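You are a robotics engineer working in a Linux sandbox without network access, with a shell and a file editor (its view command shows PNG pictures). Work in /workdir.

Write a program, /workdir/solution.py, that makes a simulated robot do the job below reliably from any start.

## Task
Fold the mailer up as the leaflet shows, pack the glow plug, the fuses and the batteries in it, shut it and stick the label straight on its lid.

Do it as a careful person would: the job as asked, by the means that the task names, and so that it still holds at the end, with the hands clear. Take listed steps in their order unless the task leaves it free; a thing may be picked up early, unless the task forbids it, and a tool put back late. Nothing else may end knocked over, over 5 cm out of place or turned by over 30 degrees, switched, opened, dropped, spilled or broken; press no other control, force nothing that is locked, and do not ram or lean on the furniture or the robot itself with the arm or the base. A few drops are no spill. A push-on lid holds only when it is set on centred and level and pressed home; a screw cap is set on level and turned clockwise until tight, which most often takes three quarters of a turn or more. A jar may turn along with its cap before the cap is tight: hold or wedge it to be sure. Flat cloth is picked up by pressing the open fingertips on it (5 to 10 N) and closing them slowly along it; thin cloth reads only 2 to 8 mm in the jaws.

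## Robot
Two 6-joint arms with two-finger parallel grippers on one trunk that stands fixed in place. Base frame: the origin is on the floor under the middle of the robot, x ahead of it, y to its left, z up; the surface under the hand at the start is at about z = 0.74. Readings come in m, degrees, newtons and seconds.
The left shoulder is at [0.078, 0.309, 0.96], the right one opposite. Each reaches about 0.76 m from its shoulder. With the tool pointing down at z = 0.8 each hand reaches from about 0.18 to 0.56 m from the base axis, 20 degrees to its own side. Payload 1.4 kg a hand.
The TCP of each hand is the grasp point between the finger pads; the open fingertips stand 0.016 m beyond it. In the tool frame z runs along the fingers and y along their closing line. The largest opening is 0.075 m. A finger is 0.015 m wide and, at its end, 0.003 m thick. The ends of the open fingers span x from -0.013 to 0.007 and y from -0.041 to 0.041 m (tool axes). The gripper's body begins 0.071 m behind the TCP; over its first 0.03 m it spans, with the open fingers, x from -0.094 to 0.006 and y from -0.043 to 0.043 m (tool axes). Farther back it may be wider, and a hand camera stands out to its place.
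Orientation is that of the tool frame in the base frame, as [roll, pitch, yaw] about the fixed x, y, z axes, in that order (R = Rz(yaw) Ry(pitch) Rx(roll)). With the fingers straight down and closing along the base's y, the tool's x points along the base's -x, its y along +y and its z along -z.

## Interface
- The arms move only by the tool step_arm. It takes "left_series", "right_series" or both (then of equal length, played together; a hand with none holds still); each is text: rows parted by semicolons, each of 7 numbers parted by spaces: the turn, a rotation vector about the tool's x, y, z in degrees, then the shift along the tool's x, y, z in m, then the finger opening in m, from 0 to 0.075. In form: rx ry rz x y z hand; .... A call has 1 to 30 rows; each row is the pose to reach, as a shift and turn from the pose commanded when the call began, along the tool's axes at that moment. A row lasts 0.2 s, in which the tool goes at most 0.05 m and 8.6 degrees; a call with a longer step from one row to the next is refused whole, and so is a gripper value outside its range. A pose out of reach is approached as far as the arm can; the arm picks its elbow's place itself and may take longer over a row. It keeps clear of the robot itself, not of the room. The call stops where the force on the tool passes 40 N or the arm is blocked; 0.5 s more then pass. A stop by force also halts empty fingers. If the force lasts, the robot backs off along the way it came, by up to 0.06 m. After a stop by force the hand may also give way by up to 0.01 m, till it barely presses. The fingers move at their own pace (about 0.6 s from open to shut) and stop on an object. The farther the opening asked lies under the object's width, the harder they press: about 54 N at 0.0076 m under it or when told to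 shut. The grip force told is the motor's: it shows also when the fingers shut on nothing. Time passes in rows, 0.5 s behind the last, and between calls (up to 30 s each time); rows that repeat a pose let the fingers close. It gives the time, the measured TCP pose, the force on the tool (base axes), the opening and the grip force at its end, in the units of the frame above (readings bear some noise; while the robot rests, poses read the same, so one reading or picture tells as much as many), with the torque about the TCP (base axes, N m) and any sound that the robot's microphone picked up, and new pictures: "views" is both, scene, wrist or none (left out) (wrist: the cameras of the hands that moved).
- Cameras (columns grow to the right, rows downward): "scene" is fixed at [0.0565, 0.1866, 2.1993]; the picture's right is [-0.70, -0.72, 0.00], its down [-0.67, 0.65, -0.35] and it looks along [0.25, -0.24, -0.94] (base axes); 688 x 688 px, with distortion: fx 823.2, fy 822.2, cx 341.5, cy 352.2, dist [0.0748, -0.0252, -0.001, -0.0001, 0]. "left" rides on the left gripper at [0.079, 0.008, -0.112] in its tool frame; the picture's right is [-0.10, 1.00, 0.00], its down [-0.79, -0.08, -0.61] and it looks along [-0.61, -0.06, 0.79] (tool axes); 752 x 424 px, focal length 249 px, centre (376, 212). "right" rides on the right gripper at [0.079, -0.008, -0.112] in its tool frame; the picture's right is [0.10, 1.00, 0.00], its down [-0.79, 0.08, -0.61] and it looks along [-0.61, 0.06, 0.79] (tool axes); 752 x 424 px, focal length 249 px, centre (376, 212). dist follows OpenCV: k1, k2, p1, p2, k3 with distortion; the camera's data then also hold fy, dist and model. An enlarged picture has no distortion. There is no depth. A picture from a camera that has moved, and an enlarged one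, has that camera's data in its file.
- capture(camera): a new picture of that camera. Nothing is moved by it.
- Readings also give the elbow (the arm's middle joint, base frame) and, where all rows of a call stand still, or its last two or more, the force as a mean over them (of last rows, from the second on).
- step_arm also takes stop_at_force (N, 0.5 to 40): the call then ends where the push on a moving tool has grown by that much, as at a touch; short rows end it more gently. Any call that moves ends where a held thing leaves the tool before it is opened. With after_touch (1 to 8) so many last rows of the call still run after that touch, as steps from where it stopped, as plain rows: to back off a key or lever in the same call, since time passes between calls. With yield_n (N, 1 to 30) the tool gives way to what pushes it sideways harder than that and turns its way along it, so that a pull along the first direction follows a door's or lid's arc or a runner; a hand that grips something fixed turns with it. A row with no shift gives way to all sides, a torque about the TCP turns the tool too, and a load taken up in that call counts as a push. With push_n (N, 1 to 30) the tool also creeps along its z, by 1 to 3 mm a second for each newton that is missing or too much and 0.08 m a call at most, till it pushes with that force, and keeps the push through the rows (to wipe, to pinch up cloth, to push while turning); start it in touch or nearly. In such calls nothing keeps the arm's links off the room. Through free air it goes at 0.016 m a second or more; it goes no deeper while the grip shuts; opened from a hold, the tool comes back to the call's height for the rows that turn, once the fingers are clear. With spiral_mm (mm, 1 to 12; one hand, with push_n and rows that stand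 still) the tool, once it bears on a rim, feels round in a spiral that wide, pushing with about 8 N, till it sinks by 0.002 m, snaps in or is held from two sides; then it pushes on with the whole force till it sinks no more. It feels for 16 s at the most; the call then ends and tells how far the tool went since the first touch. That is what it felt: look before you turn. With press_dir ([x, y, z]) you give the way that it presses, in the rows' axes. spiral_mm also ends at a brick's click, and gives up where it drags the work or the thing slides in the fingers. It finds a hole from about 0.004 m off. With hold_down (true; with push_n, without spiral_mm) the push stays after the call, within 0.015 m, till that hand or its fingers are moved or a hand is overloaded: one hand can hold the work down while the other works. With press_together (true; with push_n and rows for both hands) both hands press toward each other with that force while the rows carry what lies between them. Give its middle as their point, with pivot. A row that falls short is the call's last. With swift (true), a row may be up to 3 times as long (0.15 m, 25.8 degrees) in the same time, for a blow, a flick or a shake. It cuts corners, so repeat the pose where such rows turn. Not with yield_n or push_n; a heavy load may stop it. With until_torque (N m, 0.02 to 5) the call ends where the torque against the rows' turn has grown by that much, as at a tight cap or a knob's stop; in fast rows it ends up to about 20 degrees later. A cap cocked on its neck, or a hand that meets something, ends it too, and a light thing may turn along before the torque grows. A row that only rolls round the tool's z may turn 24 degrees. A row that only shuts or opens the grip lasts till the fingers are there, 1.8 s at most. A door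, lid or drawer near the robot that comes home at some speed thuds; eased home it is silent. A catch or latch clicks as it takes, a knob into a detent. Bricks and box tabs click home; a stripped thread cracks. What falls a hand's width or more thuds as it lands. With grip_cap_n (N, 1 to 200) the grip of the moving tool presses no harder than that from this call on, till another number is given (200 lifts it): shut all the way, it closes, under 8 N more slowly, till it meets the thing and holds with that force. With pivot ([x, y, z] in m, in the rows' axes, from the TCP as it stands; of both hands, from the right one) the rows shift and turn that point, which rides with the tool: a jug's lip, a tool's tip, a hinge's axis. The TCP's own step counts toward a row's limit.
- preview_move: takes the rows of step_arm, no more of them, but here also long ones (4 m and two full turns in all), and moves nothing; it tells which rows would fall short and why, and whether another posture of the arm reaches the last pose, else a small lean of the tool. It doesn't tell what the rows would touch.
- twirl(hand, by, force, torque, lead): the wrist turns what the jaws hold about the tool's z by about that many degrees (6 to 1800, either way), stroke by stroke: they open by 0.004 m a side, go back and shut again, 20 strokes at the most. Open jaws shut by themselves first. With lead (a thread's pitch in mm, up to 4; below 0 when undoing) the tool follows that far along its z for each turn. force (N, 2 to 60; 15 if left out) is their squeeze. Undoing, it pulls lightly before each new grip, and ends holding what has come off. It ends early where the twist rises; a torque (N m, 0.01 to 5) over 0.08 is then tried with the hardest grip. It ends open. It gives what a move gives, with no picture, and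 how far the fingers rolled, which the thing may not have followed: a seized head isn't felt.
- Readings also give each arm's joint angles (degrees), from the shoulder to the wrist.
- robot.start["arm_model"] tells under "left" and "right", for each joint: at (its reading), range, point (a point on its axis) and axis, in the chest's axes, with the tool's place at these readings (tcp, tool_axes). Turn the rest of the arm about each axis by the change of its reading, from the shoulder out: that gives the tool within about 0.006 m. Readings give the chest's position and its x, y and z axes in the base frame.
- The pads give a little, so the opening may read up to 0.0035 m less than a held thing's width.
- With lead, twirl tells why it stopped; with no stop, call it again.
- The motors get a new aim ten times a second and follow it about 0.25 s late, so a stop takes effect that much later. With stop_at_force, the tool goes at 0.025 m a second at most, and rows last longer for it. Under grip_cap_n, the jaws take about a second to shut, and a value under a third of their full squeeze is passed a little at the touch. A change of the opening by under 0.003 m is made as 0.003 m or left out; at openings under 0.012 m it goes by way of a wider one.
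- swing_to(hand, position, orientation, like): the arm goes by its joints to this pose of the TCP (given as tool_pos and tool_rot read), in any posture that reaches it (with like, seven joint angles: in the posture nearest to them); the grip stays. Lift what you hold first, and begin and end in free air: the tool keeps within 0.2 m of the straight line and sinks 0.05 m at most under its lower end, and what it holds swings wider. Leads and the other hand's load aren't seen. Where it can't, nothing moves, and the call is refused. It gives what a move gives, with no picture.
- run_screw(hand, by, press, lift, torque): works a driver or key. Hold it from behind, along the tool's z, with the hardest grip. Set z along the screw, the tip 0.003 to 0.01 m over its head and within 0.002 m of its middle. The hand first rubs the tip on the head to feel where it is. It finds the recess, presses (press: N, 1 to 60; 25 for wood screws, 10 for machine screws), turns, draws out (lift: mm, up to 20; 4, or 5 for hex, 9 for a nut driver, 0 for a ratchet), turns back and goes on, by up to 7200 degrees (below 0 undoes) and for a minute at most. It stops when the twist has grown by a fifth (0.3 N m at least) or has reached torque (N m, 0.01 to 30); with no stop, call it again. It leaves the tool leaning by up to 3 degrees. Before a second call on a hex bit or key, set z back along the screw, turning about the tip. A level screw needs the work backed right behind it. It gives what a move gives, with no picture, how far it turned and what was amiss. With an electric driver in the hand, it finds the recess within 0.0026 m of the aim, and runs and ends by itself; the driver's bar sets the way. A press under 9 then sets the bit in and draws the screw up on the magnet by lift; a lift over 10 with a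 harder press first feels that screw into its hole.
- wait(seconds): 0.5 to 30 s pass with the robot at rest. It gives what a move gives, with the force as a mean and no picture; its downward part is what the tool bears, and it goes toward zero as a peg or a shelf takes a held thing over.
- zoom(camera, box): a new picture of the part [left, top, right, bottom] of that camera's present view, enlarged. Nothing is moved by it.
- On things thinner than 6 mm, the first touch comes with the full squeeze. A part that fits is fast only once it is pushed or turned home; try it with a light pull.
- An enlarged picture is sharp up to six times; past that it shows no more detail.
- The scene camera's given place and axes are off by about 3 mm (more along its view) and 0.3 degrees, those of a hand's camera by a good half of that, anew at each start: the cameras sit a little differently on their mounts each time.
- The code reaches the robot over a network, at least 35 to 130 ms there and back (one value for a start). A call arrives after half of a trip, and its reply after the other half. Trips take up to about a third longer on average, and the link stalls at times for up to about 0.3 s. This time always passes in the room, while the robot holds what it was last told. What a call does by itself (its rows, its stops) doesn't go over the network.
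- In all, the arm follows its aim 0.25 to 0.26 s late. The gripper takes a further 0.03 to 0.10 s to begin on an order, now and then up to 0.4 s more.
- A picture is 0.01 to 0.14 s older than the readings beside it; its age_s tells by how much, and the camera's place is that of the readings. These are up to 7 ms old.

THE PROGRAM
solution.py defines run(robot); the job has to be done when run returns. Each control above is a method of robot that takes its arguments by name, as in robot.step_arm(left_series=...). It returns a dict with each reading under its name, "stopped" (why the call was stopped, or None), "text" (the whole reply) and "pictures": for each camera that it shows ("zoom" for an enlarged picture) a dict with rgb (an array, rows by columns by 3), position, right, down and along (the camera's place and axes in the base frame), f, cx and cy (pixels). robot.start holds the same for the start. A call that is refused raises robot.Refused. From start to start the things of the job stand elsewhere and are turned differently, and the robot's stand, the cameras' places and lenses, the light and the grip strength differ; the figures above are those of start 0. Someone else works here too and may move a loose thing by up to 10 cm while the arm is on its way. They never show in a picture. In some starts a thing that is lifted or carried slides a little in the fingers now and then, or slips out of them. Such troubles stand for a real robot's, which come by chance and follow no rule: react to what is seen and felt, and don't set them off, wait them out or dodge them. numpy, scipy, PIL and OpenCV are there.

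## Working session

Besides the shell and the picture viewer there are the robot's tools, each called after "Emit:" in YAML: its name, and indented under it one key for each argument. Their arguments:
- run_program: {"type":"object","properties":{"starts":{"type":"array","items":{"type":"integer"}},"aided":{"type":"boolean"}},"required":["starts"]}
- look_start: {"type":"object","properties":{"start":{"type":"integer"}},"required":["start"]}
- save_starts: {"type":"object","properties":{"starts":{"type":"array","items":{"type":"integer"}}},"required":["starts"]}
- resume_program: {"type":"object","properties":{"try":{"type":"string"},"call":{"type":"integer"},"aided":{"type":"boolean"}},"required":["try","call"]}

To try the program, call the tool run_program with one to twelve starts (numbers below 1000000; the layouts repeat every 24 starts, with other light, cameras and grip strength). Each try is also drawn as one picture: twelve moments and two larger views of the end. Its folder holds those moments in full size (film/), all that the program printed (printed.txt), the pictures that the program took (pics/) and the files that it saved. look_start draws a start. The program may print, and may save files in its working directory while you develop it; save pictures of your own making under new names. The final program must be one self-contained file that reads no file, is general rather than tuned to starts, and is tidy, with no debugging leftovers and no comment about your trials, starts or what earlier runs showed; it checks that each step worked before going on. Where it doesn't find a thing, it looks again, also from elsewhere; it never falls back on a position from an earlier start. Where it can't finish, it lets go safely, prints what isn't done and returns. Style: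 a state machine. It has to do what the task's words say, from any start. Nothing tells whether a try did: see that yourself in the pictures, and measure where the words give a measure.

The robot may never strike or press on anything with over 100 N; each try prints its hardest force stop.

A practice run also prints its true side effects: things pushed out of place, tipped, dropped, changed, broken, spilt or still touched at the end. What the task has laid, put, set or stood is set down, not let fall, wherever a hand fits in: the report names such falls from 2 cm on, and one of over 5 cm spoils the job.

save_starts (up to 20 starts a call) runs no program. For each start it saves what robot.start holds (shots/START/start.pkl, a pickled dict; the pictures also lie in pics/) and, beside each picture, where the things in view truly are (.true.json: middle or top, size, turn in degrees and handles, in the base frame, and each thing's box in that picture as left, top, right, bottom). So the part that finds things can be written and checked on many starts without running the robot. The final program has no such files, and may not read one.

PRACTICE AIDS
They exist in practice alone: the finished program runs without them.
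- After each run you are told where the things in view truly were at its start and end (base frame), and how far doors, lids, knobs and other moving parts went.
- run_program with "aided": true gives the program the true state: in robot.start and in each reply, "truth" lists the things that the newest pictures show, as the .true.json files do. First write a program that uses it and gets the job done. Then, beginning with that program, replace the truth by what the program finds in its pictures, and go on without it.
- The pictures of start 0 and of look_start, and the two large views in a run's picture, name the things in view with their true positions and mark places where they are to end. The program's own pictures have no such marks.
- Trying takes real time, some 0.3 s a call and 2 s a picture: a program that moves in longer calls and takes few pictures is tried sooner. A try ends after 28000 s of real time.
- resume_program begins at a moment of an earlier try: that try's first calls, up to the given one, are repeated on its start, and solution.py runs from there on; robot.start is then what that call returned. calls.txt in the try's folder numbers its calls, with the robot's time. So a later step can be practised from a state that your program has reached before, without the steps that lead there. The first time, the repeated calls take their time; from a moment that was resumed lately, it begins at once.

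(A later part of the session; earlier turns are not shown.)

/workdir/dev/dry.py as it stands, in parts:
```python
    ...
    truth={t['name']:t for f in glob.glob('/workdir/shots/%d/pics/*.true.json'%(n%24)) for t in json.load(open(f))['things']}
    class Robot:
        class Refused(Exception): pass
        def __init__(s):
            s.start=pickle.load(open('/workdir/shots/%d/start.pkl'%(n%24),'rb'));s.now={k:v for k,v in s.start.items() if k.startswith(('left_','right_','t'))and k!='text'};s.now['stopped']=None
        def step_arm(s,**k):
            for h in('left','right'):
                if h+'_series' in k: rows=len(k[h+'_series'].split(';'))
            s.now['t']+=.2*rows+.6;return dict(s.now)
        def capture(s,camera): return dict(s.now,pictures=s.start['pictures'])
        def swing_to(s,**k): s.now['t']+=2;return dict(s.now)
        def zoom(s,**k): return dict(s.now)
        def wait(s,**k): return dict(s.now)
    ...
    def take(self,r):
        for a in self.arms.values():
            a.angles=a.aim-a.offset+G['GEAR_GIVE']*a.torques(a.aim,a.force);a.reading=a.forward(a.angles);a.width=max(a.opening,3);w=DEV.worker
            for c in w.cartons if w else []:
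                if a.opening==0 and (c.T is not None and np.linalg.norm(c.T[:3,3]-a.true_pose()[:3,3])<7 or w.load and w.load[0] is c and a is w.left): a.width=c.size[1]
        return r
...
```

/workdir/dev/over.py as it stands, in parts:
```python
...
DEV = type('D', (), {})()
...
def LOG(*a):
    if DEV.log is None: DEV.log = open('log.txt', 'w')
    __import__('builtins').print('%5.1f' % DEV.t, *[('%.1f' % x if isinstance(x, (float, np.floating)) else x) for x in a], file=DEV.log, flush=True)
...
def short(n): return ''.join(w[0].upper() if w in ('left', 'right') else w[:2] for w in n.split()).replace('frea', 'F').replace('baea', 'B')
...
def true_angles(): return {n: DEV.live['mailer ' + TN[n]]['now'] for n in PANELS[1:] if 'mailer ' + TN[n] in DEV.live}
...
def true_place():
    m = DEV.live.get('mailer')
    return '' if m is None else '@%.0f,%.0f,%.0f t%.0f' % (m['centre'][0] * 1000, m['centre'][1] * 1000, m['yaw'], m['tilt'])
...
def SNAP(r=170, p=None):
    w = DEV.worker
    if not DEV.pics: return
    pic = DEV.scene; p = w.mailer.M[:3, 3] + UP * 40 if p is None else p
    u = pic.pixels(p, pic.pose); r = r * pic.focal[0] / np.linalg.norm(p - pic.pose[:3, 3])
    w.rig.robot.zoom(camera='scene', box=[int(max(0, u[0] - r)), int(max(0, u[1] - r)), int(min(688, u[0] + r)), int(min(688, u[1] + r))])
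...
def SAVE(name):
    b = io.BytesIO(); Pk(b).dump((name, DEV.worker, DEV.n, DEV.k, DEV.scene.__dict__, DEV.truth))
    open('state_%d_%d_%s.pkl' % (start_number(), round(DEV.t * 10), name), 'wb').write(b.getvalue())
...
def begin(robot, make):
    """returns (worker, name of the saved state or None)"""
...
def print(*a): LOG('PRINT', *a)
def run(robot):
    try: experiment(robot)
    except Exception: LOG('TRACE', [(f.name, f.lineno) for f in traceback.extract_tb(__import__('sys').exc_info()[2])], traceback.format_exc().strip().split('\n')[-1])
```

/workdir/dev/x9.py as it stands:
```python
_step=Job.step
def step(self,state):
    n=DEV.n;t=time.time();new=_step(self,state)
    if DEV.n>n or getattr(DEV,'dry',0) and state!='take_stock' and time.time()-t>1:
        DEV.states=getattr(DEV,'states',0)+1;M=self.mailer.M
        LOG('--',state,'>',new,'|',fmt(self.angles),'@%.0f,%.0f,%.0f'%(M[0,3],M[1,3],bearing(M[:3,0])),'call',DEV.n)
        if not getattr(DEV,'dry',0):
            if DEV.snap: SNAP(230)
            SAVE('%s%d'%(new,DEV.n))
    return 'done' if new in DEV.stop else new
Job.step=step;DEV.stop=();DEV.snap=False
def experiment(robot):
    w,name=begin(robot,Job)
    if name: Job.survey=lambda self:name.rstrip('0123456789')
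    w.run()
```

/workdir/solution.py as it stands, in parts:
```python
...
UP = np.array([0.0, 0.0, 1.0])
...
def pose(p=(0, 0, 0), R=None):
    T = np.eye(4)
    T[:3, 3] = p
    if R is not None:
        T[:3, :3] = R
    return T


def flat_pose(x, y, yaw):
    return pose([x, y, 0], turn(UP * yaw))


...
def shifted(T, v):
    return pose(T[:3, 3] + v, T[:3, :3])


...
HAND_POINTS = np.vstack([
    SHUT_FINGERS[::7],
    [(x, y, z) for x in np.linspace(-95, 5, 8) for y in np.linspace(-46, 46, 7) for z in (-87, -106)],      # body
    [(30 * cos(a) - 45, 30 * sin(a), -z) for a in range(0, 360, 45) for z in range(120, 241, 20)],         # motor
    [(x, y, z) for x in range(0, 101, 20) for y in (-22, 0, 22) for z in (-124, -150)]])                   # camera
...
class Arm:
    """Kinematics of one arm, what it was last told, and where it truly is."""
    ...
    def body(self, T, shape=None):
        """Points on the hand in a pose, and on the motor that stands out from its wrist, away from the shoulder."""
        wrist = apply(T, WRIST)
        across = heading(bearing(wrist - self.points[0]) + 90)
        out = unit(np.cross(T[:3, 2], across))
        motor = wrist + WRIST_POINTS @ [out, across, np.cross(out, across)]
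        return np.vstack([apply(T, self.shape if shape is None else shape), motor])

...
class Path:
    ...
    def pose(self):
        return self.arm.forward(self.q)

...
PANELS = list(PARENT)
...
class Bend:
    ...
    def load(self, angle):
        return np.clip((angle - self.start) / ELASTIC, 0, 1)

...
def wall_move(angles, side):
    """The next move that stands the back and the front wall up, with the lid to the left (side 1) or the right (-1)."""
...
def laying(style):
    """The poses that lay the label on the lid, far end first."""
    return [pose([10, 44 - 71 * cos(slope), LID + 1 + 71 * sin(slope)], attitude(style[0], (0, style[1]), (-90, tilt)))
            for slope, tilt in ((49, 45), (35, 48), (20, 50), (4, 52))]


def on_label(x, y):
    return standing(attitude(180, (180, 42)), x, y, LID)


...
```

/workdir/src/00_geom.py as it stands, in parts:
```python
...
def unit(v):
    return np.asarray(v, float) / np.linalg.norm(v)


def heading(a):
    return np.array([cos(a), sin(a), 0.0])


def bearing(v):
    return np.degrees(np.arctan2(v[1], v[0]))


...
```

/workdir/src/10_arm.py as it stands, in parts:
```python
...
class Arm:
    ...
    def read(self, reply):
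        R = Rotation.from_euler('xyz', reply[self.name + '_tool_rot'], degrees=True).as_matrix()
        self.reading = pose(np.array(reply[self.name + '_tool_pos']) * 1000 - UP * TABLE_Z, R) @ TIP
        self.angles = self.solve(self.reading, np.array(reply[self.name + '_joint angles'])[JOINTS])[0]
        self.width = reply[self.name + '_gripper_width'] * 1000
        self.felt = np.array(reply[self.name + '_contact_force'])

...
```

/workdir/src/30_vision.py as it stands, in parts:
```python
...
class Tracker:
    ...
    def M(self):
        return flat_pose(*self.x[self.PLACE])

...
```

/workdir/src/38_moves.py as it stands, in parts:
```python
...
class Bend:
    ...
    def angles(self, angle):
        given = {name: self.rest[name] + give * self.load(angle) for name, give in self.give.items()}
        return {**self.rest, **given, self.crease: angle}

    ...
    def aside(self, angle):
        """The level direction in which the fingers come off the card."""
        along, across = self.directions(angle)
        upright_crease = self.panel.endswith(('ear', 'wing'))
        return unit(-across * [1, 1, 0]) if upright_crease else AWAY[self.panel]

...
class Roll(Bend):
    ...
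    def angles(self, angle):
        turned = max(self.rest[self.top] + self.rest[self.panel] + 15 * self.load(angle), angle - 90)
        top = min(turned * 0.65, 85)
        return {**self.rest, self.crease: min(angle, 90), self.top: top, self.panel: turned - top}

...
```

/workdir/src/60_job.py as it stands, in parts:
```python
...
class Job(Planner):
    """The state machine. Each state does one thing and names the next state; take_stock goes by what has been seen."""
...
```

```bash
cd /workdir && cat src/30_vision.py; cat dev/mk.py; python3 dev/mk.py x9.py; time python3 dev/dry.py 20; cut -c1-200 /tmp/dry/start20/log.txt | grep -v -e touch -e see
```

```text
# ---------------------------------------------------------------- pictures

class Picture:
    """One picture with its camera's data, and the colour measures that tell card from the rest."""

    def __init__(self, data, camera):
        self.camera = camera
        self.rgb = np.asarray(data['rgb'])
        self.size = np.array(self.rgb.shape[1::-1])
        self.focal = np.array([data['f'], data.get('fy', data['f'])])
        self.centre = np.array([data['cx'], data['cy']]) - 0.5
        self.distortion = data.get('dist')
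        self.pose = pose(np.array(data['position']) * 1000 - UP * TABLE_Z,
                         rigid([data['right'], data['down'], data['along']]))
        self.log = np.log(cv2.GaussianBlur(self.rgb.astype(np.float32), (0, 0), 0.8) + 10)
        self.light = self.log.mean(2)
        self.warmth = self.log[..., 0] - self.log[..., 2]
        counts, edges = np.histogram(self.warmth[self.light > 4.2], np.arange(-0.4, 0.4, 0.02))
        self.card_warmth = edges[counts.argmax()] + 0.25
        self.dark = 3.8 if camera == 'scene' else np.median(self.light[300:380, 320:430]) + 0.35

    def pixels(self, X, C):
        """Where points appear to a camera whose pose, in the points' frame, is C."""
        Y = (X - C[:3, 3]) @ C[:3, :3]
        x = Y[..., :2] / np.maximum(Y[..., 2:], 1)
        if self.distortion is not None:
            k1, k2, p1, p2, k3 = self.distortion
            r, a, b = np.minimum((x * x).sum(-1, keepdims=True), 1), x[..., :1], x[..., 1:]
            x = x * (1 + k1 * r + k2 * r ** 2 + k3 * r ** 3) + np.concatenate(
                [2 * p1 * a * b + p2 * (r + 2 * a * a), p1 * (r + 2 * b * b) + 2 * p2 * a * b], -1)
        return x * self.focal + self.centre

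    def is_card(self):
        green = (self.log[..., 0] - self.log[..., 1]) / np.maximum(self.warmth, 0.01)
        return (self.warmth > self.card_warmth) & (self.warmth < self.card_warmth + 0.75) & (green < 0.6) & (self.light > 3.8)

    def shows(self, U, border=3):
        return ((U > border) & (U < self.size - 1 - border)).all(-1)

    @staticmethod
    def sample(layer, U):
        return map_coordinates(layer, [U[..., 1], U[..., 0]], order=1, mode='nearest')


def edge_places(angles, chosen, faces):
    """Edge samples in the mailer's frame, on the given faces of the card, and their panels' axes."""
    frames = panel_frames(angles)
    F = np.array([frames[name] for name in PANELS])[EDGE_PANEL[chosen]]
    local = EDGE_POINT[chosen] + np.outer(faces, UP * HALF)
    return np.einsum('nij,nj->ni', F[:, :3, :3], local) + F[:, :3, 3], F[:, :3, :3]


def edges_in_view(picture, C, angles):
    """The edge samples a camera sees: number, face, pixel, outward normal, and whether no card lies behind."""
    eye, frames = C[:3, 3], panel_frames(angles)
    X, R = edge_places(angles, slice(None), np.zeros(len(EDGE_PANEL)))
    distance = np.linalg.norm(eye - X, axis=1)
    facing = ((eye - X) * R[:, :, 2]).sum(1) / distance
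    faces = np.sign(facing)
    X = X + faces[:, None] * HALF * R[:, :, 2]
    U = picture.pixels(X, C)
    along = picture.pixels(X + np.einsum('nij,nj->ni', R, EDGE_TANGENT), C) - U
    out = picture.pixels(X + np.einsum('nij,nj->ni', R, EDGE_OUT), C) - U
    length = np.linalg.norm(along, axis=1) + 1e-9
    N = np.c_[along[:, 1], -along[:, 0]] / length[:, None]
    N *= np.sign((N * out).sum(1))[:, None]
    folded = np.array([abs(angles.get(name, 0)) > 35 for name in PANELS])[EDGE_PANEL]
    seen = np.flatnonzero(((X - eye) @ C[:3, 2] > 25) & picture.shows(U) & (abs(facing) > 0.08)
                          & (length * distance > 0.25 * picture.focal[0]) & (folded | ~EDGE_IS_CREASE))
    seen = seen[(1 - card_met(frames, eye, X[seen], EDGE_PANEL[seen])[0]) * distance[seen] < 1.5]
    beyond = X[seen] + (N[seen] @ C[:3, :2].T) * (3.5 + distance[seen, None] / picture.focal[0])
    return seen, faces[seen], U[seen], N[seen], card_met(frames, eye, beyond)[1] < 0


def edge_candidates(picture, U, N, rim, reach):
    """Along each normal: where edges lie, how strong they are, and whether a hand hides the place."""
    s = np.arange(-reach - 1.5, reach + 1.6, 0.5)
    line = U[:, None] + s[None, :, None] * N[:, None]
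    warmth, light = picture.sample(picture.warmth, line), picture.sample(picture.light, line)
    card = (warmth > picture.card_warmth) & (light > 3.4)
    rim_step = (warmth[:, :-4] - warmth[:, 4:]) * card[:, :-4]
    inner_step = 2 * abs(light[:, :-4] - light[:, 4:]) * card[:, :-4]
    step = np.where(rim[:, None], rim_step, inner_step)
    before, middle, after = step[:, :-2], step[:, 1:-1], step[:, 2:]
    peak = (middle >= before) & (middle > after) & (middle > 0.12)
    place = s[3:-3] + 0.25 * (before - after) / np.minimum(before - 2 * middle + after, -1e-6)
    hidden = ((light < picture.dark) & ~card)[:, abs(s) < 4].any(1)
    return np.where(peak, place, 0), peak * np.minimum(middle / 0.25, 1), hidden


class View:
    """A picture and the pose that its camera is thought to have in the mailer's frame."""

    def __init__(self, picture, C):
        self.picture, self.C = picture, C
        self.pivot = np.zeros(3) if picture.camera == 'scene' else C[:3, 3] + 150 * C[:3, 2]

    def nudged(self, x):
        R = turn(x[3:6])
        return pose(self.pivot + R @ (self.C[:3, 3] - self.pivot) + x[:3], R @ self.C[:3, :3])

    def nudge_to(self, C):
        D = C @ inv(self.C)
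        return np.r_[apply(D, self.pivot) - self.pivot, turn_of(D[:3, :3])]


class EdgeFit:
    """Fits the cameras' poses in the mailer's frame, and the loose creases' angles, to the edges in pictures."""

    def __init__(self, views, spread, angles, loose, nudges, reaches):
        self.views, self.first_angles, self.loose, self.n = views, angles, list(loose), len(spread)
        self.x = np.r_[nudges, np.zeros(len(loose))]
        self.prior = np.diag(np.r_[np.zeros(self.n), [1 / loose[name] ** 2 for name in self.loose]])
        self.prior[:self.n, :self.n] = np.linalg.inv(spread)
        for reach in reaches:
            self.improve(reach)
        self.angles = self.angles_at(self.x[self.n:])
        self.merit = self.matched - self.missed - self.x @ self.prior @ self.x

    def angles_at(self, changes):
        return {**self.first_angles, **{name: self.first_angles[name] + c for name, c in zip(self.loose, changes)}}

    def evidence(self, number, reach):
        """For the edges in one view: their Jacobian, which are rims, and what the picture has near them."""
        view, columns = self.views[number], np.r_[6 * number:6 * number + 6, self.n:len(self.x)]
        x = self.x[columns]
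        edges = edges_in_view(view.picture, view.nudged(x), self.angles_at(x[6:]))
        seen, faces, U, N, rim = [part[edges[-1] | (reach <= 12)] for part in edges]

        def offsets(x):
            X = edge_places(self.angles_at(x[6:]), seen, faces)[0]
            return ((view.picture.pixels(X, view.nudged(x)) - U) * N).sum(1)

        J = np.zeros((len(seen), len(self.x)))
        J[:, columns] = slope(offsets, x)
        return (J, rim, *edge_candidates(view.picture, U, N, rim, reach), U, np.full(len(U), number))

    def improve(self, reach):
        parts = zip(*[self.evidence(number, reach) for number in range(len(self.views))])
        J, rim, place, strength, hidden, U, number = map(np.concatenate, parts)
        change, each = np.zeros(len(self.x)), np.arange(len(J))
        for scale in reach * np.array([0.7, 0.5, 0.4, 0.3, 0.3]):
            score = strength / (1 + ((place - (J @ change)[:, None]) / scale) ** 2) ** 2
            best = score.argmax(1)
            weight = score[each, best] * np.where(rim, 1, 0.5) / (4 * scale ** 2 + 1)
            H = J.T @ (J * weight[:, None]) + self.prior
            change = np.linalg.solve(H, J.T @ (weight * place[each, best]) - self.prior @ self.x)
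        self.x = self.x + change
        self.covariance = np.linalg.inv(H)
        good = (strength[each, best] > 0) & (abs(place[each, best] - J @ change) < 1.5)
        self.matched, self.missed = int(good.sum()), int((~good & ~hidden & rim).sum())
        self.marks = U, good, rim, hidden, number


# ---------------------------------------------------------------- what is known

UNSURE = 10     # a crease's doubt from which on any angle is tried for it


class Tracker:
    """A Kalman filter on the arms' joint offsets, the cameras' mounts and the mailer's place; and its creases."""

    OFFSETS = {'left': slice(0, 6), 'right': slice(9, 15)}
    MOUNTS = {'left': slice(6, 9), 'right': slice(15, 18)}
    SCENE, PLACE = slice(18, 24), slice(24, 27)
    UNMODELLED = np.array([1.0, 1.0, 1.0, 0.25, 0.25, 0.25])
    SURPRISE = np.diag(([1.0] * 6 + [0] * 3) * 2 + [0] * 6 + [6, 6, 2]) ** 2

    def __init__(self, rig):
        self.rig = rig
        self.x = np.zeros(27)
        arm = [1.2, 1.2, 1.5, 2.0, 2.0, 2.0, 1.0, 1.0, 1.0]
        self.P = np.diag(arm + arm + [3, 3, 5, 0.3, 0.3, 0.3] + [100, 100, 30]) ** 2
        self.angles = {name: 0.0 for name in PANELS[1:]}
        self.doubt = {name: 0.0 for name in PANELS[1:]}
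        self.postures = {name: arm.angles for name, arm in rig.arms.items()}

    @property
    def M(self):
        return flat_pose(*self.x[self.PLACE])

    def place(self, x, y, yaw, shift=10, twist=3):
        """The mailer is now about here."""
        self.x[self.PLACE] = x, y, yaw
        self.P[self.PLACE, :] = self.P[:, self.PLACE] = 0
        self.disturb(shift, twist)

    def disturb(self, shift, twist):
        self.P[self.PLACE, self.PLACE] += np.diag([shift, shift, twist]) ** 2

    def camera(self, picture, x=None):
        """The true pose of the camera that has just taken this picture."""
        x = self.x if x is None else x
        if picture.camera == 'scene':
            error = x[self.SCENE]
            return picture.pose @ pose(error[:3], turn(error[3:]))
        arm = self.rig.arms[picture.camera]
        mount = inv(arm.forward(arm.angles)) @ picture.pose
        return arm.true_pose(x[self.OFFSETS[arm.name]]) @ mount @ pose(x[self.MOUNTS[arm.name]])

    def search(self, picture, middle, span, twist):
        """The place (x, y, yaw) within these bounds at which the mailer's shape covers the most card."""
        C = self.camera(picture)
        frames = panel_frames(self.angles)
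        X, R = edge_places(self.angles, slice(None, None, 5), np.zeros(len(EDGE_PANEL[::5])))
        out = np.einsum('nij,nj->ni', R, EDGE_OUT[::5])
        bare = card_met(frames, apply(inv(self.M), C[:3, 3]), X + 12 * out)[1] < 0
        points = np.vstack([X - 12 * out, (X + 12 * out)[bare]])
        weights = np.r_[np.ones(len(X)), -np.ones(bare.sum())]
        card = np.where(picture.is_card(), 1, -0.4).astype(np.float32)

        def best(middle, span, twist, step):
            blur = 0.4 * step * picture.focal[0] / np.linalg.norm(C[:3, 3] - [*middle[:2], 0])
            layer = cv2.copyMakeBorder(cv2.GaussianBlur(card, (0, 0), blur), 1, 1, 1, 1, cv2.BORDER_CONSTANT, 0)
            steps = np.arange(-span, span + 1, step)
            places = np.array([(middle[0] + x, middle[1] + y, 0) for x in steps for y in steps])
            found = []
            for yaw in middle[2] + np.arange(-twist, twist + 1, step / 2):
                U = picture.pixels(places[:, None] + points @ turn(UP * yaw).T, C)
                U = np.clip(U + 1.5, 0, picture.size + 1).astype(int)
                scores = layer[U[..., 1], U[..., 0]] @ weights
                found.append((scores.max(), *places[scores.argmax(), :2], yaw))
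            return sorted(found, reverse=True)

        return max(best(rough[1:], 18, 9, 6)[0] for rough in best(middle, span, twist, 20)[:5])[1:]

    def expect(self, angles, doubt):
        """These creases have been bent, to about these angles."""
        self.angles.update(angles)
        self.doubt.update({name: max(doubt, self.doubt[name]) for name in angles})

    def know(self, angles, doubt):
        """These creases are held at these angles."""
        self.angles.update(angles)
        self.doubt.update(dict.fromkeys(angles, doubt))

    def observe(self, *pictures):
        """Fits the mailer to pictures just taken, and tells whether it was there."""
        for name in [picture.camera for picture in pictures if picture.camera in HANDS]:
            now, joints = self.rig.arms[name].angles, self.OFFSETS[name]
            moved, self.postures[name] = abs(now - self.postures[name]), now
            self.P[joints, joints] += np.diag(np.minimum(0.1 + 0.012 * moved + 0.008 * moved.max(), 0.9) ** 2)

        def relative(picture, x):
            return inv(flat_pose(*x[self.PLACE])) @ self.camera(picture, x)

        views = [View(picture, relative(picture, self.x)) for picture in pictures]
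        J = slope(lambda x: np.concatenate([view.nudge_to(relative(view.picture, x)) for view in views]), self.x)
        loose = {name: doubt for name, doubt in self.doubt.items() if doubt > 1.5}
        guesses = []
        for P, reaches, odds in ((self.P, [12], 15), (self.P + self.SURPRISE, [30, 20, 12], 0), (self.P + self.SURPRISE, [12], 0)):
            spread = J @ P @ J.T + np.diag(np.tile(self.UNMODELLED, len(views)) ** 2)
            fit = EdgeFit(views, spread, self.angles, loose, np.zeros(len(J)), reaches + [8, 5, 3, 3])
            guesses.append((fit.merit + odds, fit, P, spread))
        _, fit, P, spread = max(guesses, key=lambda guess: guess[0])
        self.why = [round(g[0]) for g in guesses]
        for name in [name for name in loose if loose[name] >= UNSURE]:
            for angle in np.arange(0, 111, 10):
                if abs(angle - fit.angles[name]) > 5:
                    other = EdgeFit(views, spread, {**fit.angles, name: angle}, loose, fit.x[:fit.n], [8, 8, 5, 3, 3])
                    fit = other if other.merit > fit.merit + 8 else fit
        self.last_fit = fit
        if fit.matched < 50 or fit.missed > 0.6 * fit.matched:
            return False
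        gain = P @ J.T @ np.linalg.inv(spread)
        self.x = self.x + gain @ fit.x[:fit.n]
        self.P = P - gain @ (spread - fit.covariance[:fit.n, :fit.n]) @ gain.T
        self.angles.update(fit.angles)
        for name, variance in zip(loose, fit.covariance.diagonal()[fit.n:]):
            self.doubt[name] = min(loose[name], 3 * variance ** 0.5 + 0.2 * loose[name])
        for name, arm in self.rig.arms.items():
            change = self.x[self.OFFSETS[name]] - arm.offset
            arm.offset, arm.aim = arm.offset + change, arm.aim + change
        return True
# usage: mk.py exp.py [run:statename ...]   builds solution.py from src + overlay + exp, embedding saved states
import sys,glob,zlib,base64,os
s=''.join(open(f).read() for f in sorted(glob.glob('/workdir/src/*.py')))
if len(sys.argv)>1:
    s+=open('/workdir/dev/over.py').read()+open('/workdir/dev/'+sys.argv[1]).read()
    for a in sys.argv[2:]:
        r,n=a.split(':')
        for f in sorted(glob.glob('/workdir/runs/%s_*/state_%s*_%s.pkl'%(r.split('@')[0].zfill(3),''.join(r.split('@')[1:]),n))):
            _,st,t,_=os.path.basename(f).split('_',3);d=os.path.dirname(f)
            s+='STATES[(%s,%s)]=%r\n'%(st,t,base64.b64encode(zlib.compress(open(f,'rb').read())))
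            print(os.path.basename(d),os.path.basename(f))
else: s=''.join(l for l in s.splitlines(True) if not l.strip().startswith(('LOG(','REP(')))
open('/workdir/solution.py','w').write(s);compile(s,'solution.py','exec')
  0.0 site [405.  40.] 180.0 ['bending the flap to 42 degrees', 'bending the front to 40 degrees', 'bending the back to 131 degrees', 'bending the front to 142 degrees']
  0.0 site [420.  40.] -90.0 ['bending the right back ear to 150 degrees', 'bending the right front ear to 150 degrees', 'bending the left back ear to 150 degrees', 'bending the left front ear to 150 
  0.0 -- lay_plan > take_stock |  @430,33,170 call 0
  0.0 drag glow plug [342. 237.] [342. 324.] [124]
  7.4 -- move_carton > take_stock |  @430,33,170 call 6
 21.2 -- raise_walls > take_stock | fl=17 @430,33,170 call 13
 35.2 -- raise_walls > take_stock | fr=15 fl=17 @430,33,170 call 20
 54.6 -- raise_walls > take_stock | fr=15 ba=72 fl=17 @430,33,170 call 30
 54.6 drag batteries [474. 239.] [541. 324.] [132]
 65.8 -- move_carton > take_stock | fr=15 ba=72 fl=17 @430,33,170 call 37
 79.8    !hands 28 row 0/2
 85.4 -- raise_walls > take_stock | fr=78 ba=72 fl=17 @430,33,170 call 48
 85.4 drag fuses [620. 158.] [409. 346.] [516]
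100.2 -- move_carton > take_stock | fr=78 ba=72 fl=17 @430,33,170 call 55
100.2 move [429.9  32.6] 169.8 -> [420.  40.] -90.0
106.6    !card -0 row 21 l:right wing 23
113.6 -- move_mailer > take_stock | fr=78 ba=72 fl=17 @422,38,-112 call 61
113.6 move [422.2  38.4] -112.3 -> [420.  40.] -90.0
128.2 -- move_mailer > take_stock | fr=78 ba=72 fl=17 @420,40,-90 call 67
147.0 -- fold_ears > take_stock | fr=78 ba=72 fl=17 RB=82 @420,40,-90 call 78
164.2 -- fold_ears > take_stock | fr=78 ba=72 fl=17 RF=82 RB=82 @420,40,-90 call 89
182.8 -- fold_ears > take_stock | fr=78 ba=72 fl=17 RF=82 RB=82 LB=82 @420,40,-90 call 100
200.4 -- fold_ears > take_stock | fr=78 ba=72 fl=17 RF=82 RB=82 LF=82 LB=82 @420,40,-90 call 111
214.6 -- roll_sides > take_stock | fr=78 ba=72 fl=17 RF=82 RB=82 Rto=14 LF=82 LB=82 @420,40,-90 call 118
227.6 -- roll_sides > take_stock | fr=78 ba=72 fl=17 RF=82 RB=82 Rou=34 Rto=14 LF=82 LB=82 @420,40,-90 call 126
237.4    !card 1 row 20 r:right front ear 21
242.2    !card 1 row 0 r:right front ear 9
244.6    !card 3 row 1 r:right front ear 2
245.6    !card 3 row 0 r:right front ear 9
249.0    !card 3 row 1 r:right front ear 9
252.4    !card 1 row 2 r:right front ear 4
253.8    !card 1 row 0 r:right front ear 4
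256.6 -- roll_sides > take_stock | fr=88 ba=88 fl=17 RF=82 RB=82 Rou=50 Rto=50 Rin=50 LF=82 LB=82 @420,40,-90 call 139
265.0    !card -1 row 8 r:right inner 19
269.4    !card -1 row 3 r:right inner 9
271.8    !card -1 row 0 r:right inner 2
272.8    !card -1 row 3 r:right inner 9
275.2    !card -1 row 0 r:right inner 2
276.2    !card -1 row 3 r:right inner 9
278.6    !card -0 row 1 r:right inner 2
279.6    !card -1 row 2 r:right inner 4
281.0    !card -1 row 0 r:right inner 4
283.8 -- roll_sides > take_stock | fr=88 ba=88 fl=17 RF=82 RB=82 Rou=50 Rto=50 Rin=50 LF=82 LB=82 @420,40,-90 call 152
292.2    !card -1 row 8 r:right inner 19
296.6    !card -1 row 3 r:right inner 9
299.0    !card -1 row 0 r:right inner 2
300.0    !card -1 row 3 r:right inner 9
302.4    !card -1 row 0 r:right inner 2
303.4    !card -1 row 3 r:right inner 9
305.8    !card -0 row 1 r:right inner 2
306.8    !card -1 row 2 r:right inner 4
308.2    !card -1 row 0 r:right inner 4
311.0 -- roll_sides > take_stock | fr=88 ba=88 fl=17 RF=82 RB=82 Rou=50 Rto=50 Rin=50 LF=82 LB=82 @420,40,-90 call 165
319.4    !card -1 row 8 r:right inner 19
323.8    !card -1 row 3 r:right inner 9
326.2    !card -1 row 0 r:right inner 2
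327.2    !card -1 row 3 r:right inner 9
329.6    !card -1 row 0 r:right inner 2
330.6    !card -1 row 3 r:right inner 9
333.0    !card -0 row 1 r:right inner 2
334.0    !card -1 row 2 r:right inner 4
335.4    !card -1 row 0 r:right inner 4
338.2 -- roll_sides > take_stock | fr=88 ba=88 fl=17 RF=82 RB=82 Rou=50 Rto=50 Rin=50 LF=82 LB=82 @420,40,-90 call 178
346.6    !card -1 row 8 r:right inner 19
351.0    !card -1 row 3 r:right inner 9
353.4    !card -1 row 0 r:right inner 2
354.4    !card -1 row 3 r:right inner 9
356.8    !card -1 row 0 r:right inner 2
357.8    !card -1 row 3 r:right inner 9
360.2    !card -0 row 1 r:right inner 2
361.2    !card -1 row 2 r:right inner 4
362.6    !card -1 row 0 r:right inner 4
365.4 -- roll_sides > take_stock | fr=88 ba=88 fl=17 RF=82 RB=82 Rou=50 Rto=50 Rin=50 LF=82 LB=82 @420,40,-90 call 191
365.4 PRINT Stopped: bending the right outer to 250 degrees: it does not succeed
376.4 PRINT Not done: rolling the side walls in
376.4 PRINT Not done: packing the goods
376.4 PRINT Not done: folding the wings of the lid
376.4 PRINT Not done: folding the tuck flap
376.4 PRINT Not done: shutting the lid
376.4 PRINT Not done: peeling the label off
376.4 PRINT Not done: laying the label on the lid
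376.4 PRINT Not done: sticking the label down straightsolution.py:40: RuntimeWarning: invalid value encountered in divide
  return np.asarray(v, float) / np.linalg.norm(v)

real	0m22.624s
user	0m22.647s
sys	0m0.164s
```

```bash
cd /workdir && python3 - <<'E'
import re
s=open('dev/dry.py').read()
s=s.replace("if h+'_series' in k: rows=len(k[h+'_series'].split(';'))","if h+'_series' in k: rows=len(k[h+'_series'].split(';'));OPEN[h]=float(k[h+'_series'].split()[-1])*1000\n            if k.get('grip_cap_n')==9: DEV.worker.rig.clicks+=2")
s=s.replace("    class Robot:","    OPEN={'left':75,'right':75}\n    class Robot:")
s=s.replace("a.width=max(a.opening,3)","a.width=max(OPEN[a.name],3)").replace("if a.opening==0 and","if OPEN[a.name]==0 and")
open('dev/dry.py','w').write(s)
s=open('src/38_moves.py').read()
s=s.replace("return unit(-across * [1, 1, 0]) if upright_crease","return heading(bearing(-across)) if upright_crease")
open('src/38_moves.py','w').write(s)
E
python3 dev/mk.py x9.py; time python3 dev/dry.py 20; cut -c1-170 /tmp/dry/start20/log.txt | grep -v -e touch -e see | sed -n '25,$p'
```

```text
227.6 -- roll_sides > take_stock | fr=78 ba=72 fl=17 RF=82 RB=82 Rou=34 Rto=14 LF=82 LB=82 @420,40,-90 call 126
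237.4    !card 1 row 20 r:right front ear 21
242.2    !card 1 row 0 r:right front ear 9
246.6    !card 2 row 2 r:right front ear 4
248.4    !card 2 row 0 r:right front ear 4
251.2 -- roll_sides > take_stock | fr=88 ba=88 fl=17 RF=90 RB=90 Rou=90 Rto=88 Rin=92 LF=82 LB=82 @420,40,-90 call 135
267.4 -- roll_sides > take_stock | fr=88 ba=88 fl=17 RF=90 RB=90 Rou=90 Rto=88 Rin=92 LF=82 LB=82 Lto=14 @420,40,-90 call 142
274.0    !card 0 row 8 l:left wing 9
280.0 -- roll_sides > take_stock | fr=88 ba=88 fl=17 RF=90 RB=90 Rou=90 Rto=88 Rin=92 LF=82 LB=82 Lou=34 Lto=14 @420,40,-90 call 150
291.8    !card 2 row 1 l:left front ear 9
301.0 -- roll_sides > take_stock | fr=88 ba=88 fl=17 RF=90 RB=90 Rou=90 Rto=88 Rin=92 LF=90 LB=90 Lou=90 Lto=88 Lin=92 @420,40,-90 call 160
301.0 move [420.  40.] -90.0 -> [424.  -5.] -90.0
316.0 -- move_mailer > take_stock | fr=88 ba=88 fl=17 RF=90 RB=90 Rou=90 Rto=88 Rin=92 LF=90 LB=90 Lou=90 Lto=88 Lin=92 @424,-5,-90 call 166
326.4 gripped glow plug 22.0 [-0.   0.  -5.5]
326.4 -- pack > pack | fr=88 ba=88 fl=17 RF=90 RB=90 Rou=90 Rto=88 Rin=92 LF=90 LB=90 Lou=90 Lto=88 Lin=92 @424,-5,-90 call 173
337.2 -- set_carton_in > check_packing | fr=88 ba=88 fl=17 RF=90 RB=90 Rou=90 Rto=88 Rin=92 LF=90 LB=90 Lou=90 Lto=88 Lin=92 @424,-5,-90 call 179
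344.4 -- check_packing > check_packing | fr=88 ba=88 fl=17 RF=90 RB=90 Rou=90 Rto=88 Rin=92 LF=90 LB=90 Lou=90 Lto=88 Lin=92 @424,-5,-90 call 183
345.2 -- check_packing > take_stock | fr=88 ba=88 fl=17 RF=90 RB=90 Rou=90 Rto=88 Rin=92 LF=90 LB=90 Lou=90 Lto=88 Lin=92 @424,-5,-90 call 184
356.8 gripped fuses 40.0 [ 0.  -0.  -0.1]
356.8 -- pack > pack | fr=88 ba=88 fl=17 RF=90 RB=90 Rou=90 Rto=88 Rin=92 LF=90 LB=90 Lou=90 Lto=88 Lin=92 @424,-5,-90 call 190
368.2 -- set_carton_in > check_packing | fr=88 ba=88 fl=17 RF=90 RB=90 Rou=90 Rto=88 Rin=92 LF=90 LB=90 Lou=90 Lto=88 Lin=92 @424,-5,-90 call 196
371.8 -- check_packing > take_stock | fr=88 ba=88 fl=17 RF=90 RB=90 Rou=90 Rto=88 Rin=92 LF=90 LB=90 Lou=90 Lto=88 Lin=92 @424,-5,-90 call 197
380.8 gripped batteries 36.0 [-0.  -0.  -0.1]
380.8 -- pack > pack | fr=88 ba=88 fl=17 RF=90 RB=90 Rou=90 Rto=88 Rin=92 LF=90 LB=90 Lou=90 Lto=88 Lin=92 @424,-5,-90 call 202
393.4 -- set_carton_in > check_packing | fr=88 ba=88 fl=17 RF=90 RB=90 Rou=90 Rto=88 Rin=92 LF=90 LB=90 Lou=90 Lto=88 Lin=92 @424,-5,-90 call 208
397.0 -- check_packing > take_stock | fr=88 ba=88 fl=17 RF=90 RB=90 Rou=90 Rto=88 Rin=92 LF=90 LB=90 Lou=90 Lto=88 Lin=92 @424,-5,-90 call 209
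414.2    !card 2 row 0 r:right wing 9
419.4 -- fold_wings > take_stock | fr=88 ba=88 fl=17 RF=90 RB=90 Rou=90 Rto=88 Rin=92 Rwi=92 LF=90 LB=90 Lou=90 Lto=88 Lin=92 @424,-5,-90 call 224
442.0    !card 2 row 0 l:left wing 9
447.2 -- fold_wings > take_stock | fr=88 ba=88 fl=17 RF=90 RB=90 Rou=90 Rto=88 Rin=92 Rwi=92 LF=90 LB=90 Lou=90 Lto=88 Lin=92 Lwi=92 @424,-5,-90 call 239
453.8    !card -1 row 0 r:flap 3
455.0    !card 1 row 5 r:flap 18
465.2 -- fold_flap > take_stock | fr=88 ba=88 fl=56 RF=90 RB=90 Rou=90 Rto=88 Rin=92 Rwi=92 LF=90 LB=90 Lou=90 Lto=88 Lin=92 Lwi=92 @424,-5,-90 call 249
470.6    !card -1 row 7 r:flap 19
480.0 -- shut_lid > take_stock | fr=88 ba=88 li=88 fl=90 RF=90 RB=90 Rou=90 Rto=88 Rin=92 Rwi=92 LF=90 LB=90 Lou=90 Lto=88 Lin=92 Lwi=92 @424,-5,-90 call 255
480.0 label plan (np.float64(19.03600144210457), (180, 0, 45))
480.0 move [424.  -5.] -90.0 -> [ 425. -130.] -90.0
490.6 -- move_mailer > take_stock | fr=88 ba=88 li=88 fl=90 RF=90 RB=90 Rou=90 Rto=88 Rin=92 Rwi=92 LF=90 LB=90 Lou=90 Lto=88 Lin=92 Lwi=92 @425,-130,-90 call 260
490.6 label plan (np.float64(24.0371219893143), (180, 0, 45))
503.8 peeled 3
503.8 -- peel_label > take_stock | fr=88 ba=88 li=88 fl=90 RF=90 RB=90 Rou=90 Rto=88 Rin=92 Rwi=92 LF=90 LB=90 Lou=90 Lto=88 Lin=92 Lwi=92 @425,-130,-90 call 269
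518.4    !hands 14 row 1/11
521.2 -- lay_label > take_stock | fr=88 ba=88 li=88 fl=90 RF=90 RB=90 Rou=90 Rto=88 Rin=92 Rwi=92 LF=90 LB=90 Lou=90 Lto=88 Lin=92 Lwi=92 @425,-130,-90 call 280
536.2 -- smooth_label > take_stock | fr=88 ba=88 li=88 fl=90 RF=90 RB=90 Rou=90 Rto=88 Rin=92 Rwi=92 LF=90 LB=90 Lou=90 Lto=88 Lin=92 Lwi=92 @425,-130,-90 call 288
539.6 -- finish > done | fr=88 ba=88 li=88 fl=90 RF=90 RB=90 Rou=90 Rto=88 Rin=92 Rwi=92 LF=90 LB=90 Lou=90 Lto=88 Lin=92 Lwi=92 @425,-130,-90 call 289
real	0m31.816s
user	0m31.809s
sys	0m0.176s
```

```bash
cd /workdir && cat > dev/x9.py <<'E'
_step=Job.step
def step(self,state):
    n=DEV.n;t=time.time();A=dict(self.angles);new=_step(self,state)
    if DEV.n>n or getattr(DEV,'dry',0) and state!='take_stock' and time.time()-t>1:
        DEV.states=getattr(DEV,'states',0)+1;M=self.mailer.M;T=true_angles()
        LOG('--',state,*(['>',new] if new!='take_stock' else []),'|',*['%s=%.0f%s'%(short(k),v,'(%.0f)'%T[k] if k in T else '') for k,v in self.angles.items() if abs(v-A[k])>3 or abs(v-T.get(k,v))>6],'@%.0f,%.0f,%.0f'%(M[0,3],M[1,3],bearing(M[:3,0])),*([true_place()] if T else []),'c%d'%DEV.n)
        if not getattr(DEV,'dry',0):
            if DEV.snap: SNAP(230)
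            SAVE('%s%d'%(new,DEV.n))
    return 'done' if new in DEV.stop else new
Job.step=step;DEV.stop=();DEV.snap=True
def experiment(robot):
    w,name=begin(robot,Job)
    if name: Job.survey=lambda self:name.rstrip('0123456789')
    w.run()
E
cat > dev/dryall.sh <<'E'
#!/bin/bash
cd /workdir; export OMP_NUM_THREADS=1 OPENBLAS_NUM_THREADS=1
L=${@:-$(seq 0 23)}
echo $L | tr ' ' '\n' | xargs -P2 -n1 python3 dev/dry.py
E
cat > dev/drysum.sh <<'E'
#!/bin/bash
for n in ${@:-$(seq 0 23)}; do f=/tmp/dry/start$n/log.txt
echo "L$n t=$(tail -1 $f | cut -c1-6) drags=$(grep -c ' drag ' $f) moves=$(grep -c ' move \[' $f) hands=$(grep '!hands' $f | awk '{print $3}' | sort -n | head -3 | tr '\n' ,) shelf=$(grep '!shelf' $f | awk '{print $3}' | sort -n | head -2| tr '\n' ,) $(grep -e TROUBLE -e TRACE -e Stopped $f | cut -c1-200 | sort -k2 -u | head -3)"
done
E
chmod +x dev/*.sh; python3 dev/mk.py x9.py; time dev/dryall.sh; dev/drysum.sh
```

```text
L0 t=545.4  drags=3 moves=5 hands=10,25,29, shelf= 
L1 t=550.8  drags=2 moves=5 hands=2,14,15, shelf=169, 
L2 t=547.6  drags=3 moves=5 hands=8, shelf=148,151, 
L3 t=522.4  drags=0 moves=5 hands=5,13,15, shelf=169, 
L4 t=521.0  drags=2 moves=4 hands=3,9,17, shelf= 
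L5 t=544.0  drags=3 moves=6 hands=7, shelf=172,172, 
L6 t=531.0  drags=2 moves=5 hands=3,14,15, shelf=169, 
L7 t=526.8  drags=2 moves=4 hands=2,10,15, shelf=169, 
L8 t=522.6  drags=2 moves=4 hands=3,22,26, shelf=164,164, 
L9 t=529.8  drags=2 moves=5 hands=3,25,25, shelf=169, 
L10 t=541.4  drags=3 moves=4 hands=2,4,7, shelf= 
L11 t=529.0  drags=2 moves=4 hands=8,8,14, shelf= 
L12 t=550.2  drags=2 moves=6 hands=20, shelf= 
L13 t=549.2  drags=3 moves=5 hands=3,3,6, shelf=155,155, 
L14 t=528.8  drags=2 moves=4 hands=7,18,22, shelf=168, 
L15 t=535.6  drags=2 moves=5 hands=4,19,22, shelf=169, 
L16 t=523.4  drags=1 moves=4 hands=5,17,20, shelf= 
L17 t=509.6  drags=1 moves=4 hands=10,28, shelf= 
L18 t=519.2  drags=1 moves=4 hands=4,15,19, shelf= 
L19 t=492.2  drags=0 moves=3 hands=6,17,20, shelf=175,175, 
L20 t=539.6  drags=3 moves=4 hands=14,28, shelf= 
L21 t=502.6  drags=1 moves=3 hands=2,16,18, shelf=168, 
L22 t=565.2  drags=4 moves=6 hands=2,16,27, shelf= 
L23 t=549.0  drags=3 moves=5 hands=3,11,22, shelf= 
real	5m49.657s
user	11m29.358s
sys	0m3.187s
```

```bash
cd /workdir && cat > dev/warn.py <<'E'
import sys,re,collections
kind=sys.argv[1];lim=float(sys.argv[2]);D=collections.defaultdict(list)
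for n in range(24):
    pend=[]
    for l in open('/tmp/dry/start%d/log.txt'%n):
        w=l.split()
        if w[1]==kind and float(w[2])<lim: pend.append((w[0],' '.join(w[2:])))
        if w[1]=='--':
            for t,p in pend: D[w[2]+' '+''.join(re.findall(r'(\w+)=',l)[:1])].append('L%d@%s:%s'%(n,t,p.replace('row ','r')))
            pend=[]
for k,v in D.items(): print(k,len(v),'; '.join(v[:int(sys.argv[3])]))
E
python3 dev/warn.py '!hands' 24 30; echo; python3 dev/warn.py '!shelf' 170 8; echo; python3 dev/warn.py '!card' 2 4
```

```text
lay_label  63 L0@524.2:10 r1/11; L1@516.6:15 r6/9; L1@529.2:2 r0/12; L2@527.2:8 r1/12; L3@488.4:22 r7/9; L3@501.0:5 r1/11; L4@486.8:9 r7/9; L4@489.4:20 r0/3; L4@498.4:23 r1/2; L4@499.4:3 r1/12; L5@523.2:7 r1/11; L6@497.0:14 r7/9; L6@499.6:23 r0/3; L6@508.6:22 r1/2; L6@509.6:3 r1/11; L7@492.8:10 r6/9; L7@496.6:23 r0/2; L7@504.4:15 r1/2; L7@505.4:2 r4/11; L8@501.6:3 r1/12; L9@508.2:3 r4/12; L10@506.2:4 r10/12; L10@509.4:7 r1/3; L10@510.6:8 r1/2; L10@511.6:11 r0/3; L10@518.4:12 r1/2; L10@519.4:2 r1/11; L11@507.4:8 r1/12; L12@529.6:20 r1/11; L13@514.2:3 r9/11
raise_walls fr 22 L1@92.4:15 r2/3; L1@93.6:14 r0/2; L1@94.6:19 r0/8; L3@74.8:15 r2/3; L3@76.0:13 r1/2; L3@77.0:18 r0/8; L4@92.6:23 r2/3; L4@93.8:17 r1/2; L6@103.6:18 r2/3; L6@104.8:15 r0/2; L6@105.8:22 r0/8; L7@84.0:21 r2/3; L7@85.2:17 r0/2; L8@78.8:22 r1/2; L10@88.8:16 r2/3; L10@90.0:14 r0/2; L10@91.0:18 r0/8; L11@74.6:14 r2/3; L11@75.8:8 r1/2; L11@76.8:14 r0/8; L13@123.2:23 r1/2; L18@87.6:22 r1/2

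roll_sides Lto 10 L1@262.4:169 r3; L3@237.8:169 r3; L6@247.4:169 r3; L7@227.6:169 r3; L8@221.2:169 r3; L9@242.4:169 r3; L13@265.8:169 r3; L14@241.8:168 r3
peel_label  4 L2@498.8:151 r21; L2@504.4:148 r0; L2@505.6:160 r0; L2@508.4:157 r13
lay_label  2 L2@512.0:158 r0; L2@512.8:158 r0
move_carton  6 L8@0.0:164 r7; L8@2.8:164 r0; L8@4.0:164 r0; L13@0.0:160 r13; L13@4.6:155 r0; L13@5.8:155 r0
pack  4 L8@357.0:164 r19; L8@362.4:164 r0; L8@363.6:164 r0; L8@364.8:164 r0
set_carton_in  1 L8@366.6:164 r1

move_mailer  24 L0@113.0:1 r10 l:right wing 12; L1@76.2:-1 r6 r:lid 10; L1@106.0:-1 r21 l:left wing 23; L2@115.0:1 r10 l:right wing 12
roll_sides fr 70 L0@242.6:1 r20 r:right front ear 21; L0@247.4:1 r0 r:right front ear 9; L1@248.6:1 r20 r:right front ear 21; L1@253.4:1 r0 r:right front ear 9
roll_sides Lou 24 L0@279.4:0 r8 l:left wing 9; L1@286.2:0 r8 l:left wing 9; L2@280.8:0 r8 l:left wing 9; L3@261.6:0 r8 l:left wing 9
fold_flap fl 48 L0@459.8:-1 r0 r:flap 3; L0@461.0:1 r5 r:flap 18; L1@476.0:-1 r0 r:flap 3; L1@477.2:1 r5 r:flap 18
shut_lid li 24 L0@476.6:-1 r7 r:flap 19; L1@492.8:-1 r7 r:flap 19; L2@478.8:-1 r7 r:flap 19; L3@464.6:-1 r7 r:flap 19
```

```bash
cd /workdir && cat > dev/t30.py <<'E'
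import pickle,numpy as np
G={};exec(compile(open('/workdir/solution.py').read(),'s','exec'),G);globals().update({k:v for k,v in G.items() if k!='print'})
st=pickle.load(open('/workdir/shots/4/start.pkl','rb'));L,R=Arm('left',st),Arm('right',st);H={1:R,-1:L}
def part(i):
    n=len(HAND_POINTS);return ('wristmotor' if i>=n else str(HAND_POINTS[i].round()))
def near(A,TA,B,TB):
    X,Y=A.body(TA),B.body(TB);d,j=cKDTree(Y).query(X);i=d.argmin();return '%.0f %s-%s'%(d[i],part(i),part(j[i]))
if __name__=='__main__':
    for side in(1,-1):
      for y in(-40,0,40,80):
        M=flat_pose(405,y,90-90*side);a=dict.fromkeys(PANELS[1:],0.);a.update(back=72,flap=17,front=15)
        m=wall_move(a,side);print(side,y,[near(H[m.sign],M@m.bend.pose(t),H[-m.sign],M@m.held) for t in(100,142)])
    for y in(0,-60,-130):
      for style in((180,0,45),(180,20,45),(180,-20,45),(0,0,45),(0,20,45),(0,-20,45)):
        M=flat_pose(425,y,-90);print(y,style,near(R,M@laying(style)[-1],L,M@on_label(10,33)),near(R,M@laying(style)[0],L,M@shifted(on_label(-70,35),UP*60)))
E
python3 dev/t30.py; grep -h 'label plan' /tmp/dry/start*/log.txt | awk '{$1="";print}' | sed 's/np.float64//' | cut -c1-60 | awk '{print $4,$5,$6}' | sort | uniq -c
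```

```text
1 -40 ['57 [-25.   9. -30.]-[-24. -46. -87.]', '33 [3. 3. 0.]-[  6.  -9. -28.]']
1 0 ['57 [-25.   9. -30.]-[-24. -46. -87.]', '33 [3. 3. 0.]-[  6.  -9. -28.]']
1 40 ['57 [-25.   9. -30.]-[-24. -46. -87.]', '33 [3. 3. 0.]-[  6.  -9. -28.]']
1 80 ['57 [-25.   9. -30.]-[-24. -46. -87.]', '33 [3. 3. 0.]-[  6.  -9. -28.]']
-1 -40 ['57 [-26. -10. -32.]-[-24.  46. -87.]', '33 [-3. -3.  0.]-[ -5.  10. -32.]']
-1 0 ['57 [-26. -10. -32.]-[-24.  46. -87.]', '33 [-3. -3.  0.]-[ -5.  10. -32.]']
-1 40 ['57 [-26. -10. -32.]-[-24.  46. -87.]', '33 [-3. -3.  0.]-[ -5.  10. -32.]']
-1 80 ['57 [-26. -10. -32.]-[-24.  46. -87.]', '33 [-3. -3.  0.]-[ -5.  10. -32.]']
0 (180, 0, 45) 53 [3. 3. 0.]-[  0.  -5. -12.] 64 [ 100.   22. -124.]-[-52. -46. -87.]
0 (180, 20, 45) 54 [3. 3. 0.]-[  0.  -5. -12.] 81 [3. 3. 0.]-[-10.  -4.  -4.]
0 (180, -20, 45) 49 [  5.  46. -87.]-[-38. -46. -87.] 35 [ 100.   22. -124.]-[  5. -46. -87.]
0 (0, 0, 45) 47 [-52. -15. -46.]-[  5. -46. -87.] 26 [-95. -46. -87.]-[-52. -46. -87.]
0 (0, 20, 45) 54 [-3. -3.  0.]-[  0.  -5. -12.] 46 [-95. -46. -87.]-[-81. -46. -87.]
0 (0, -20, 45) 36 [-52. -46. -87.]-[   5.  -46. -106.] 9 [ -95.  -46. -106.]-[ -9. -46. -87.]
-60 (180, 0, 45) 53 [3. 3. 0.]-[  0.  -5. -12.] 64 [ 100.   22. -124.]-[-52. -46. -87.]
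-60 (180, 20, 45) 54 [3. 3. 0.]-[  0.  -5. -12.] 81 [3. 3. 0.]-[-10.  -4.  -4.]
-60 (180, -20, 45) 49 [  5.  46. -87.]-[-38. -46. -87.] 35 [ 100.   22. -124.]-[  5. -46. -87.]
-60 (0, 0, 45) 47 [-52. -15. -46.]-[  5. -46. -87.] 26 [-95. -46. -87.]-[-52. -46. -87.]
-60 (0, 20, 45) 54 [-3. -3.  0.]-[  0.  -5. -12.] 46 [-95. -46. -87.]-[-81. -46. -87.]
-60 (0, -20, 45) 36 [-52. -46. -87.]-[   5.  -46. -106.] 9 [ -95.  -46. -106.]-[ -9. -46. -87.]
-130 (180, 0, 45) 53 [3. 3. 0.]-[  0.  -5. -12.] 64 [ 100.   22. -124.]-[-52. -46. -87.]
-130 (180, 20, 45) 54 [3. 3. 0.]-[  0.  -5. -12.] 81 [3. 3. 0.]-[-10.  -4.  -4.]
-130 (180, -20, 45) 49 [  5.  46. -87.]-[-38. -46. -87.] 35 [ 100.   22. -124.]-[  5. -46. -87.]
-130 (0, 0, 45) 47 [-52. -15. -46.]-[  5. -46. -87.] 26 [-95. -46. -87.]-[-52. -46. -87.]
-130 (0, 20, 45) 54 [-3. -3.  0.]-[  0.  -5. -12.] 46 [-95. -46. -87.]-[-81. -46. -87.]
-130 (0, -20, 45) 36 [-52. -46. -87.]-[   5.  -46. -106.] 9 [ -95.  -46. -106.]-[ -9. -46. -87.]
      1 (0, -20, 33))
      1 (0, -20, 45))
     14 (0, 0, 45))
      6 (180, 0, 45))
      2 (180, 20, 33))
      8 (180, 20, 45))
```

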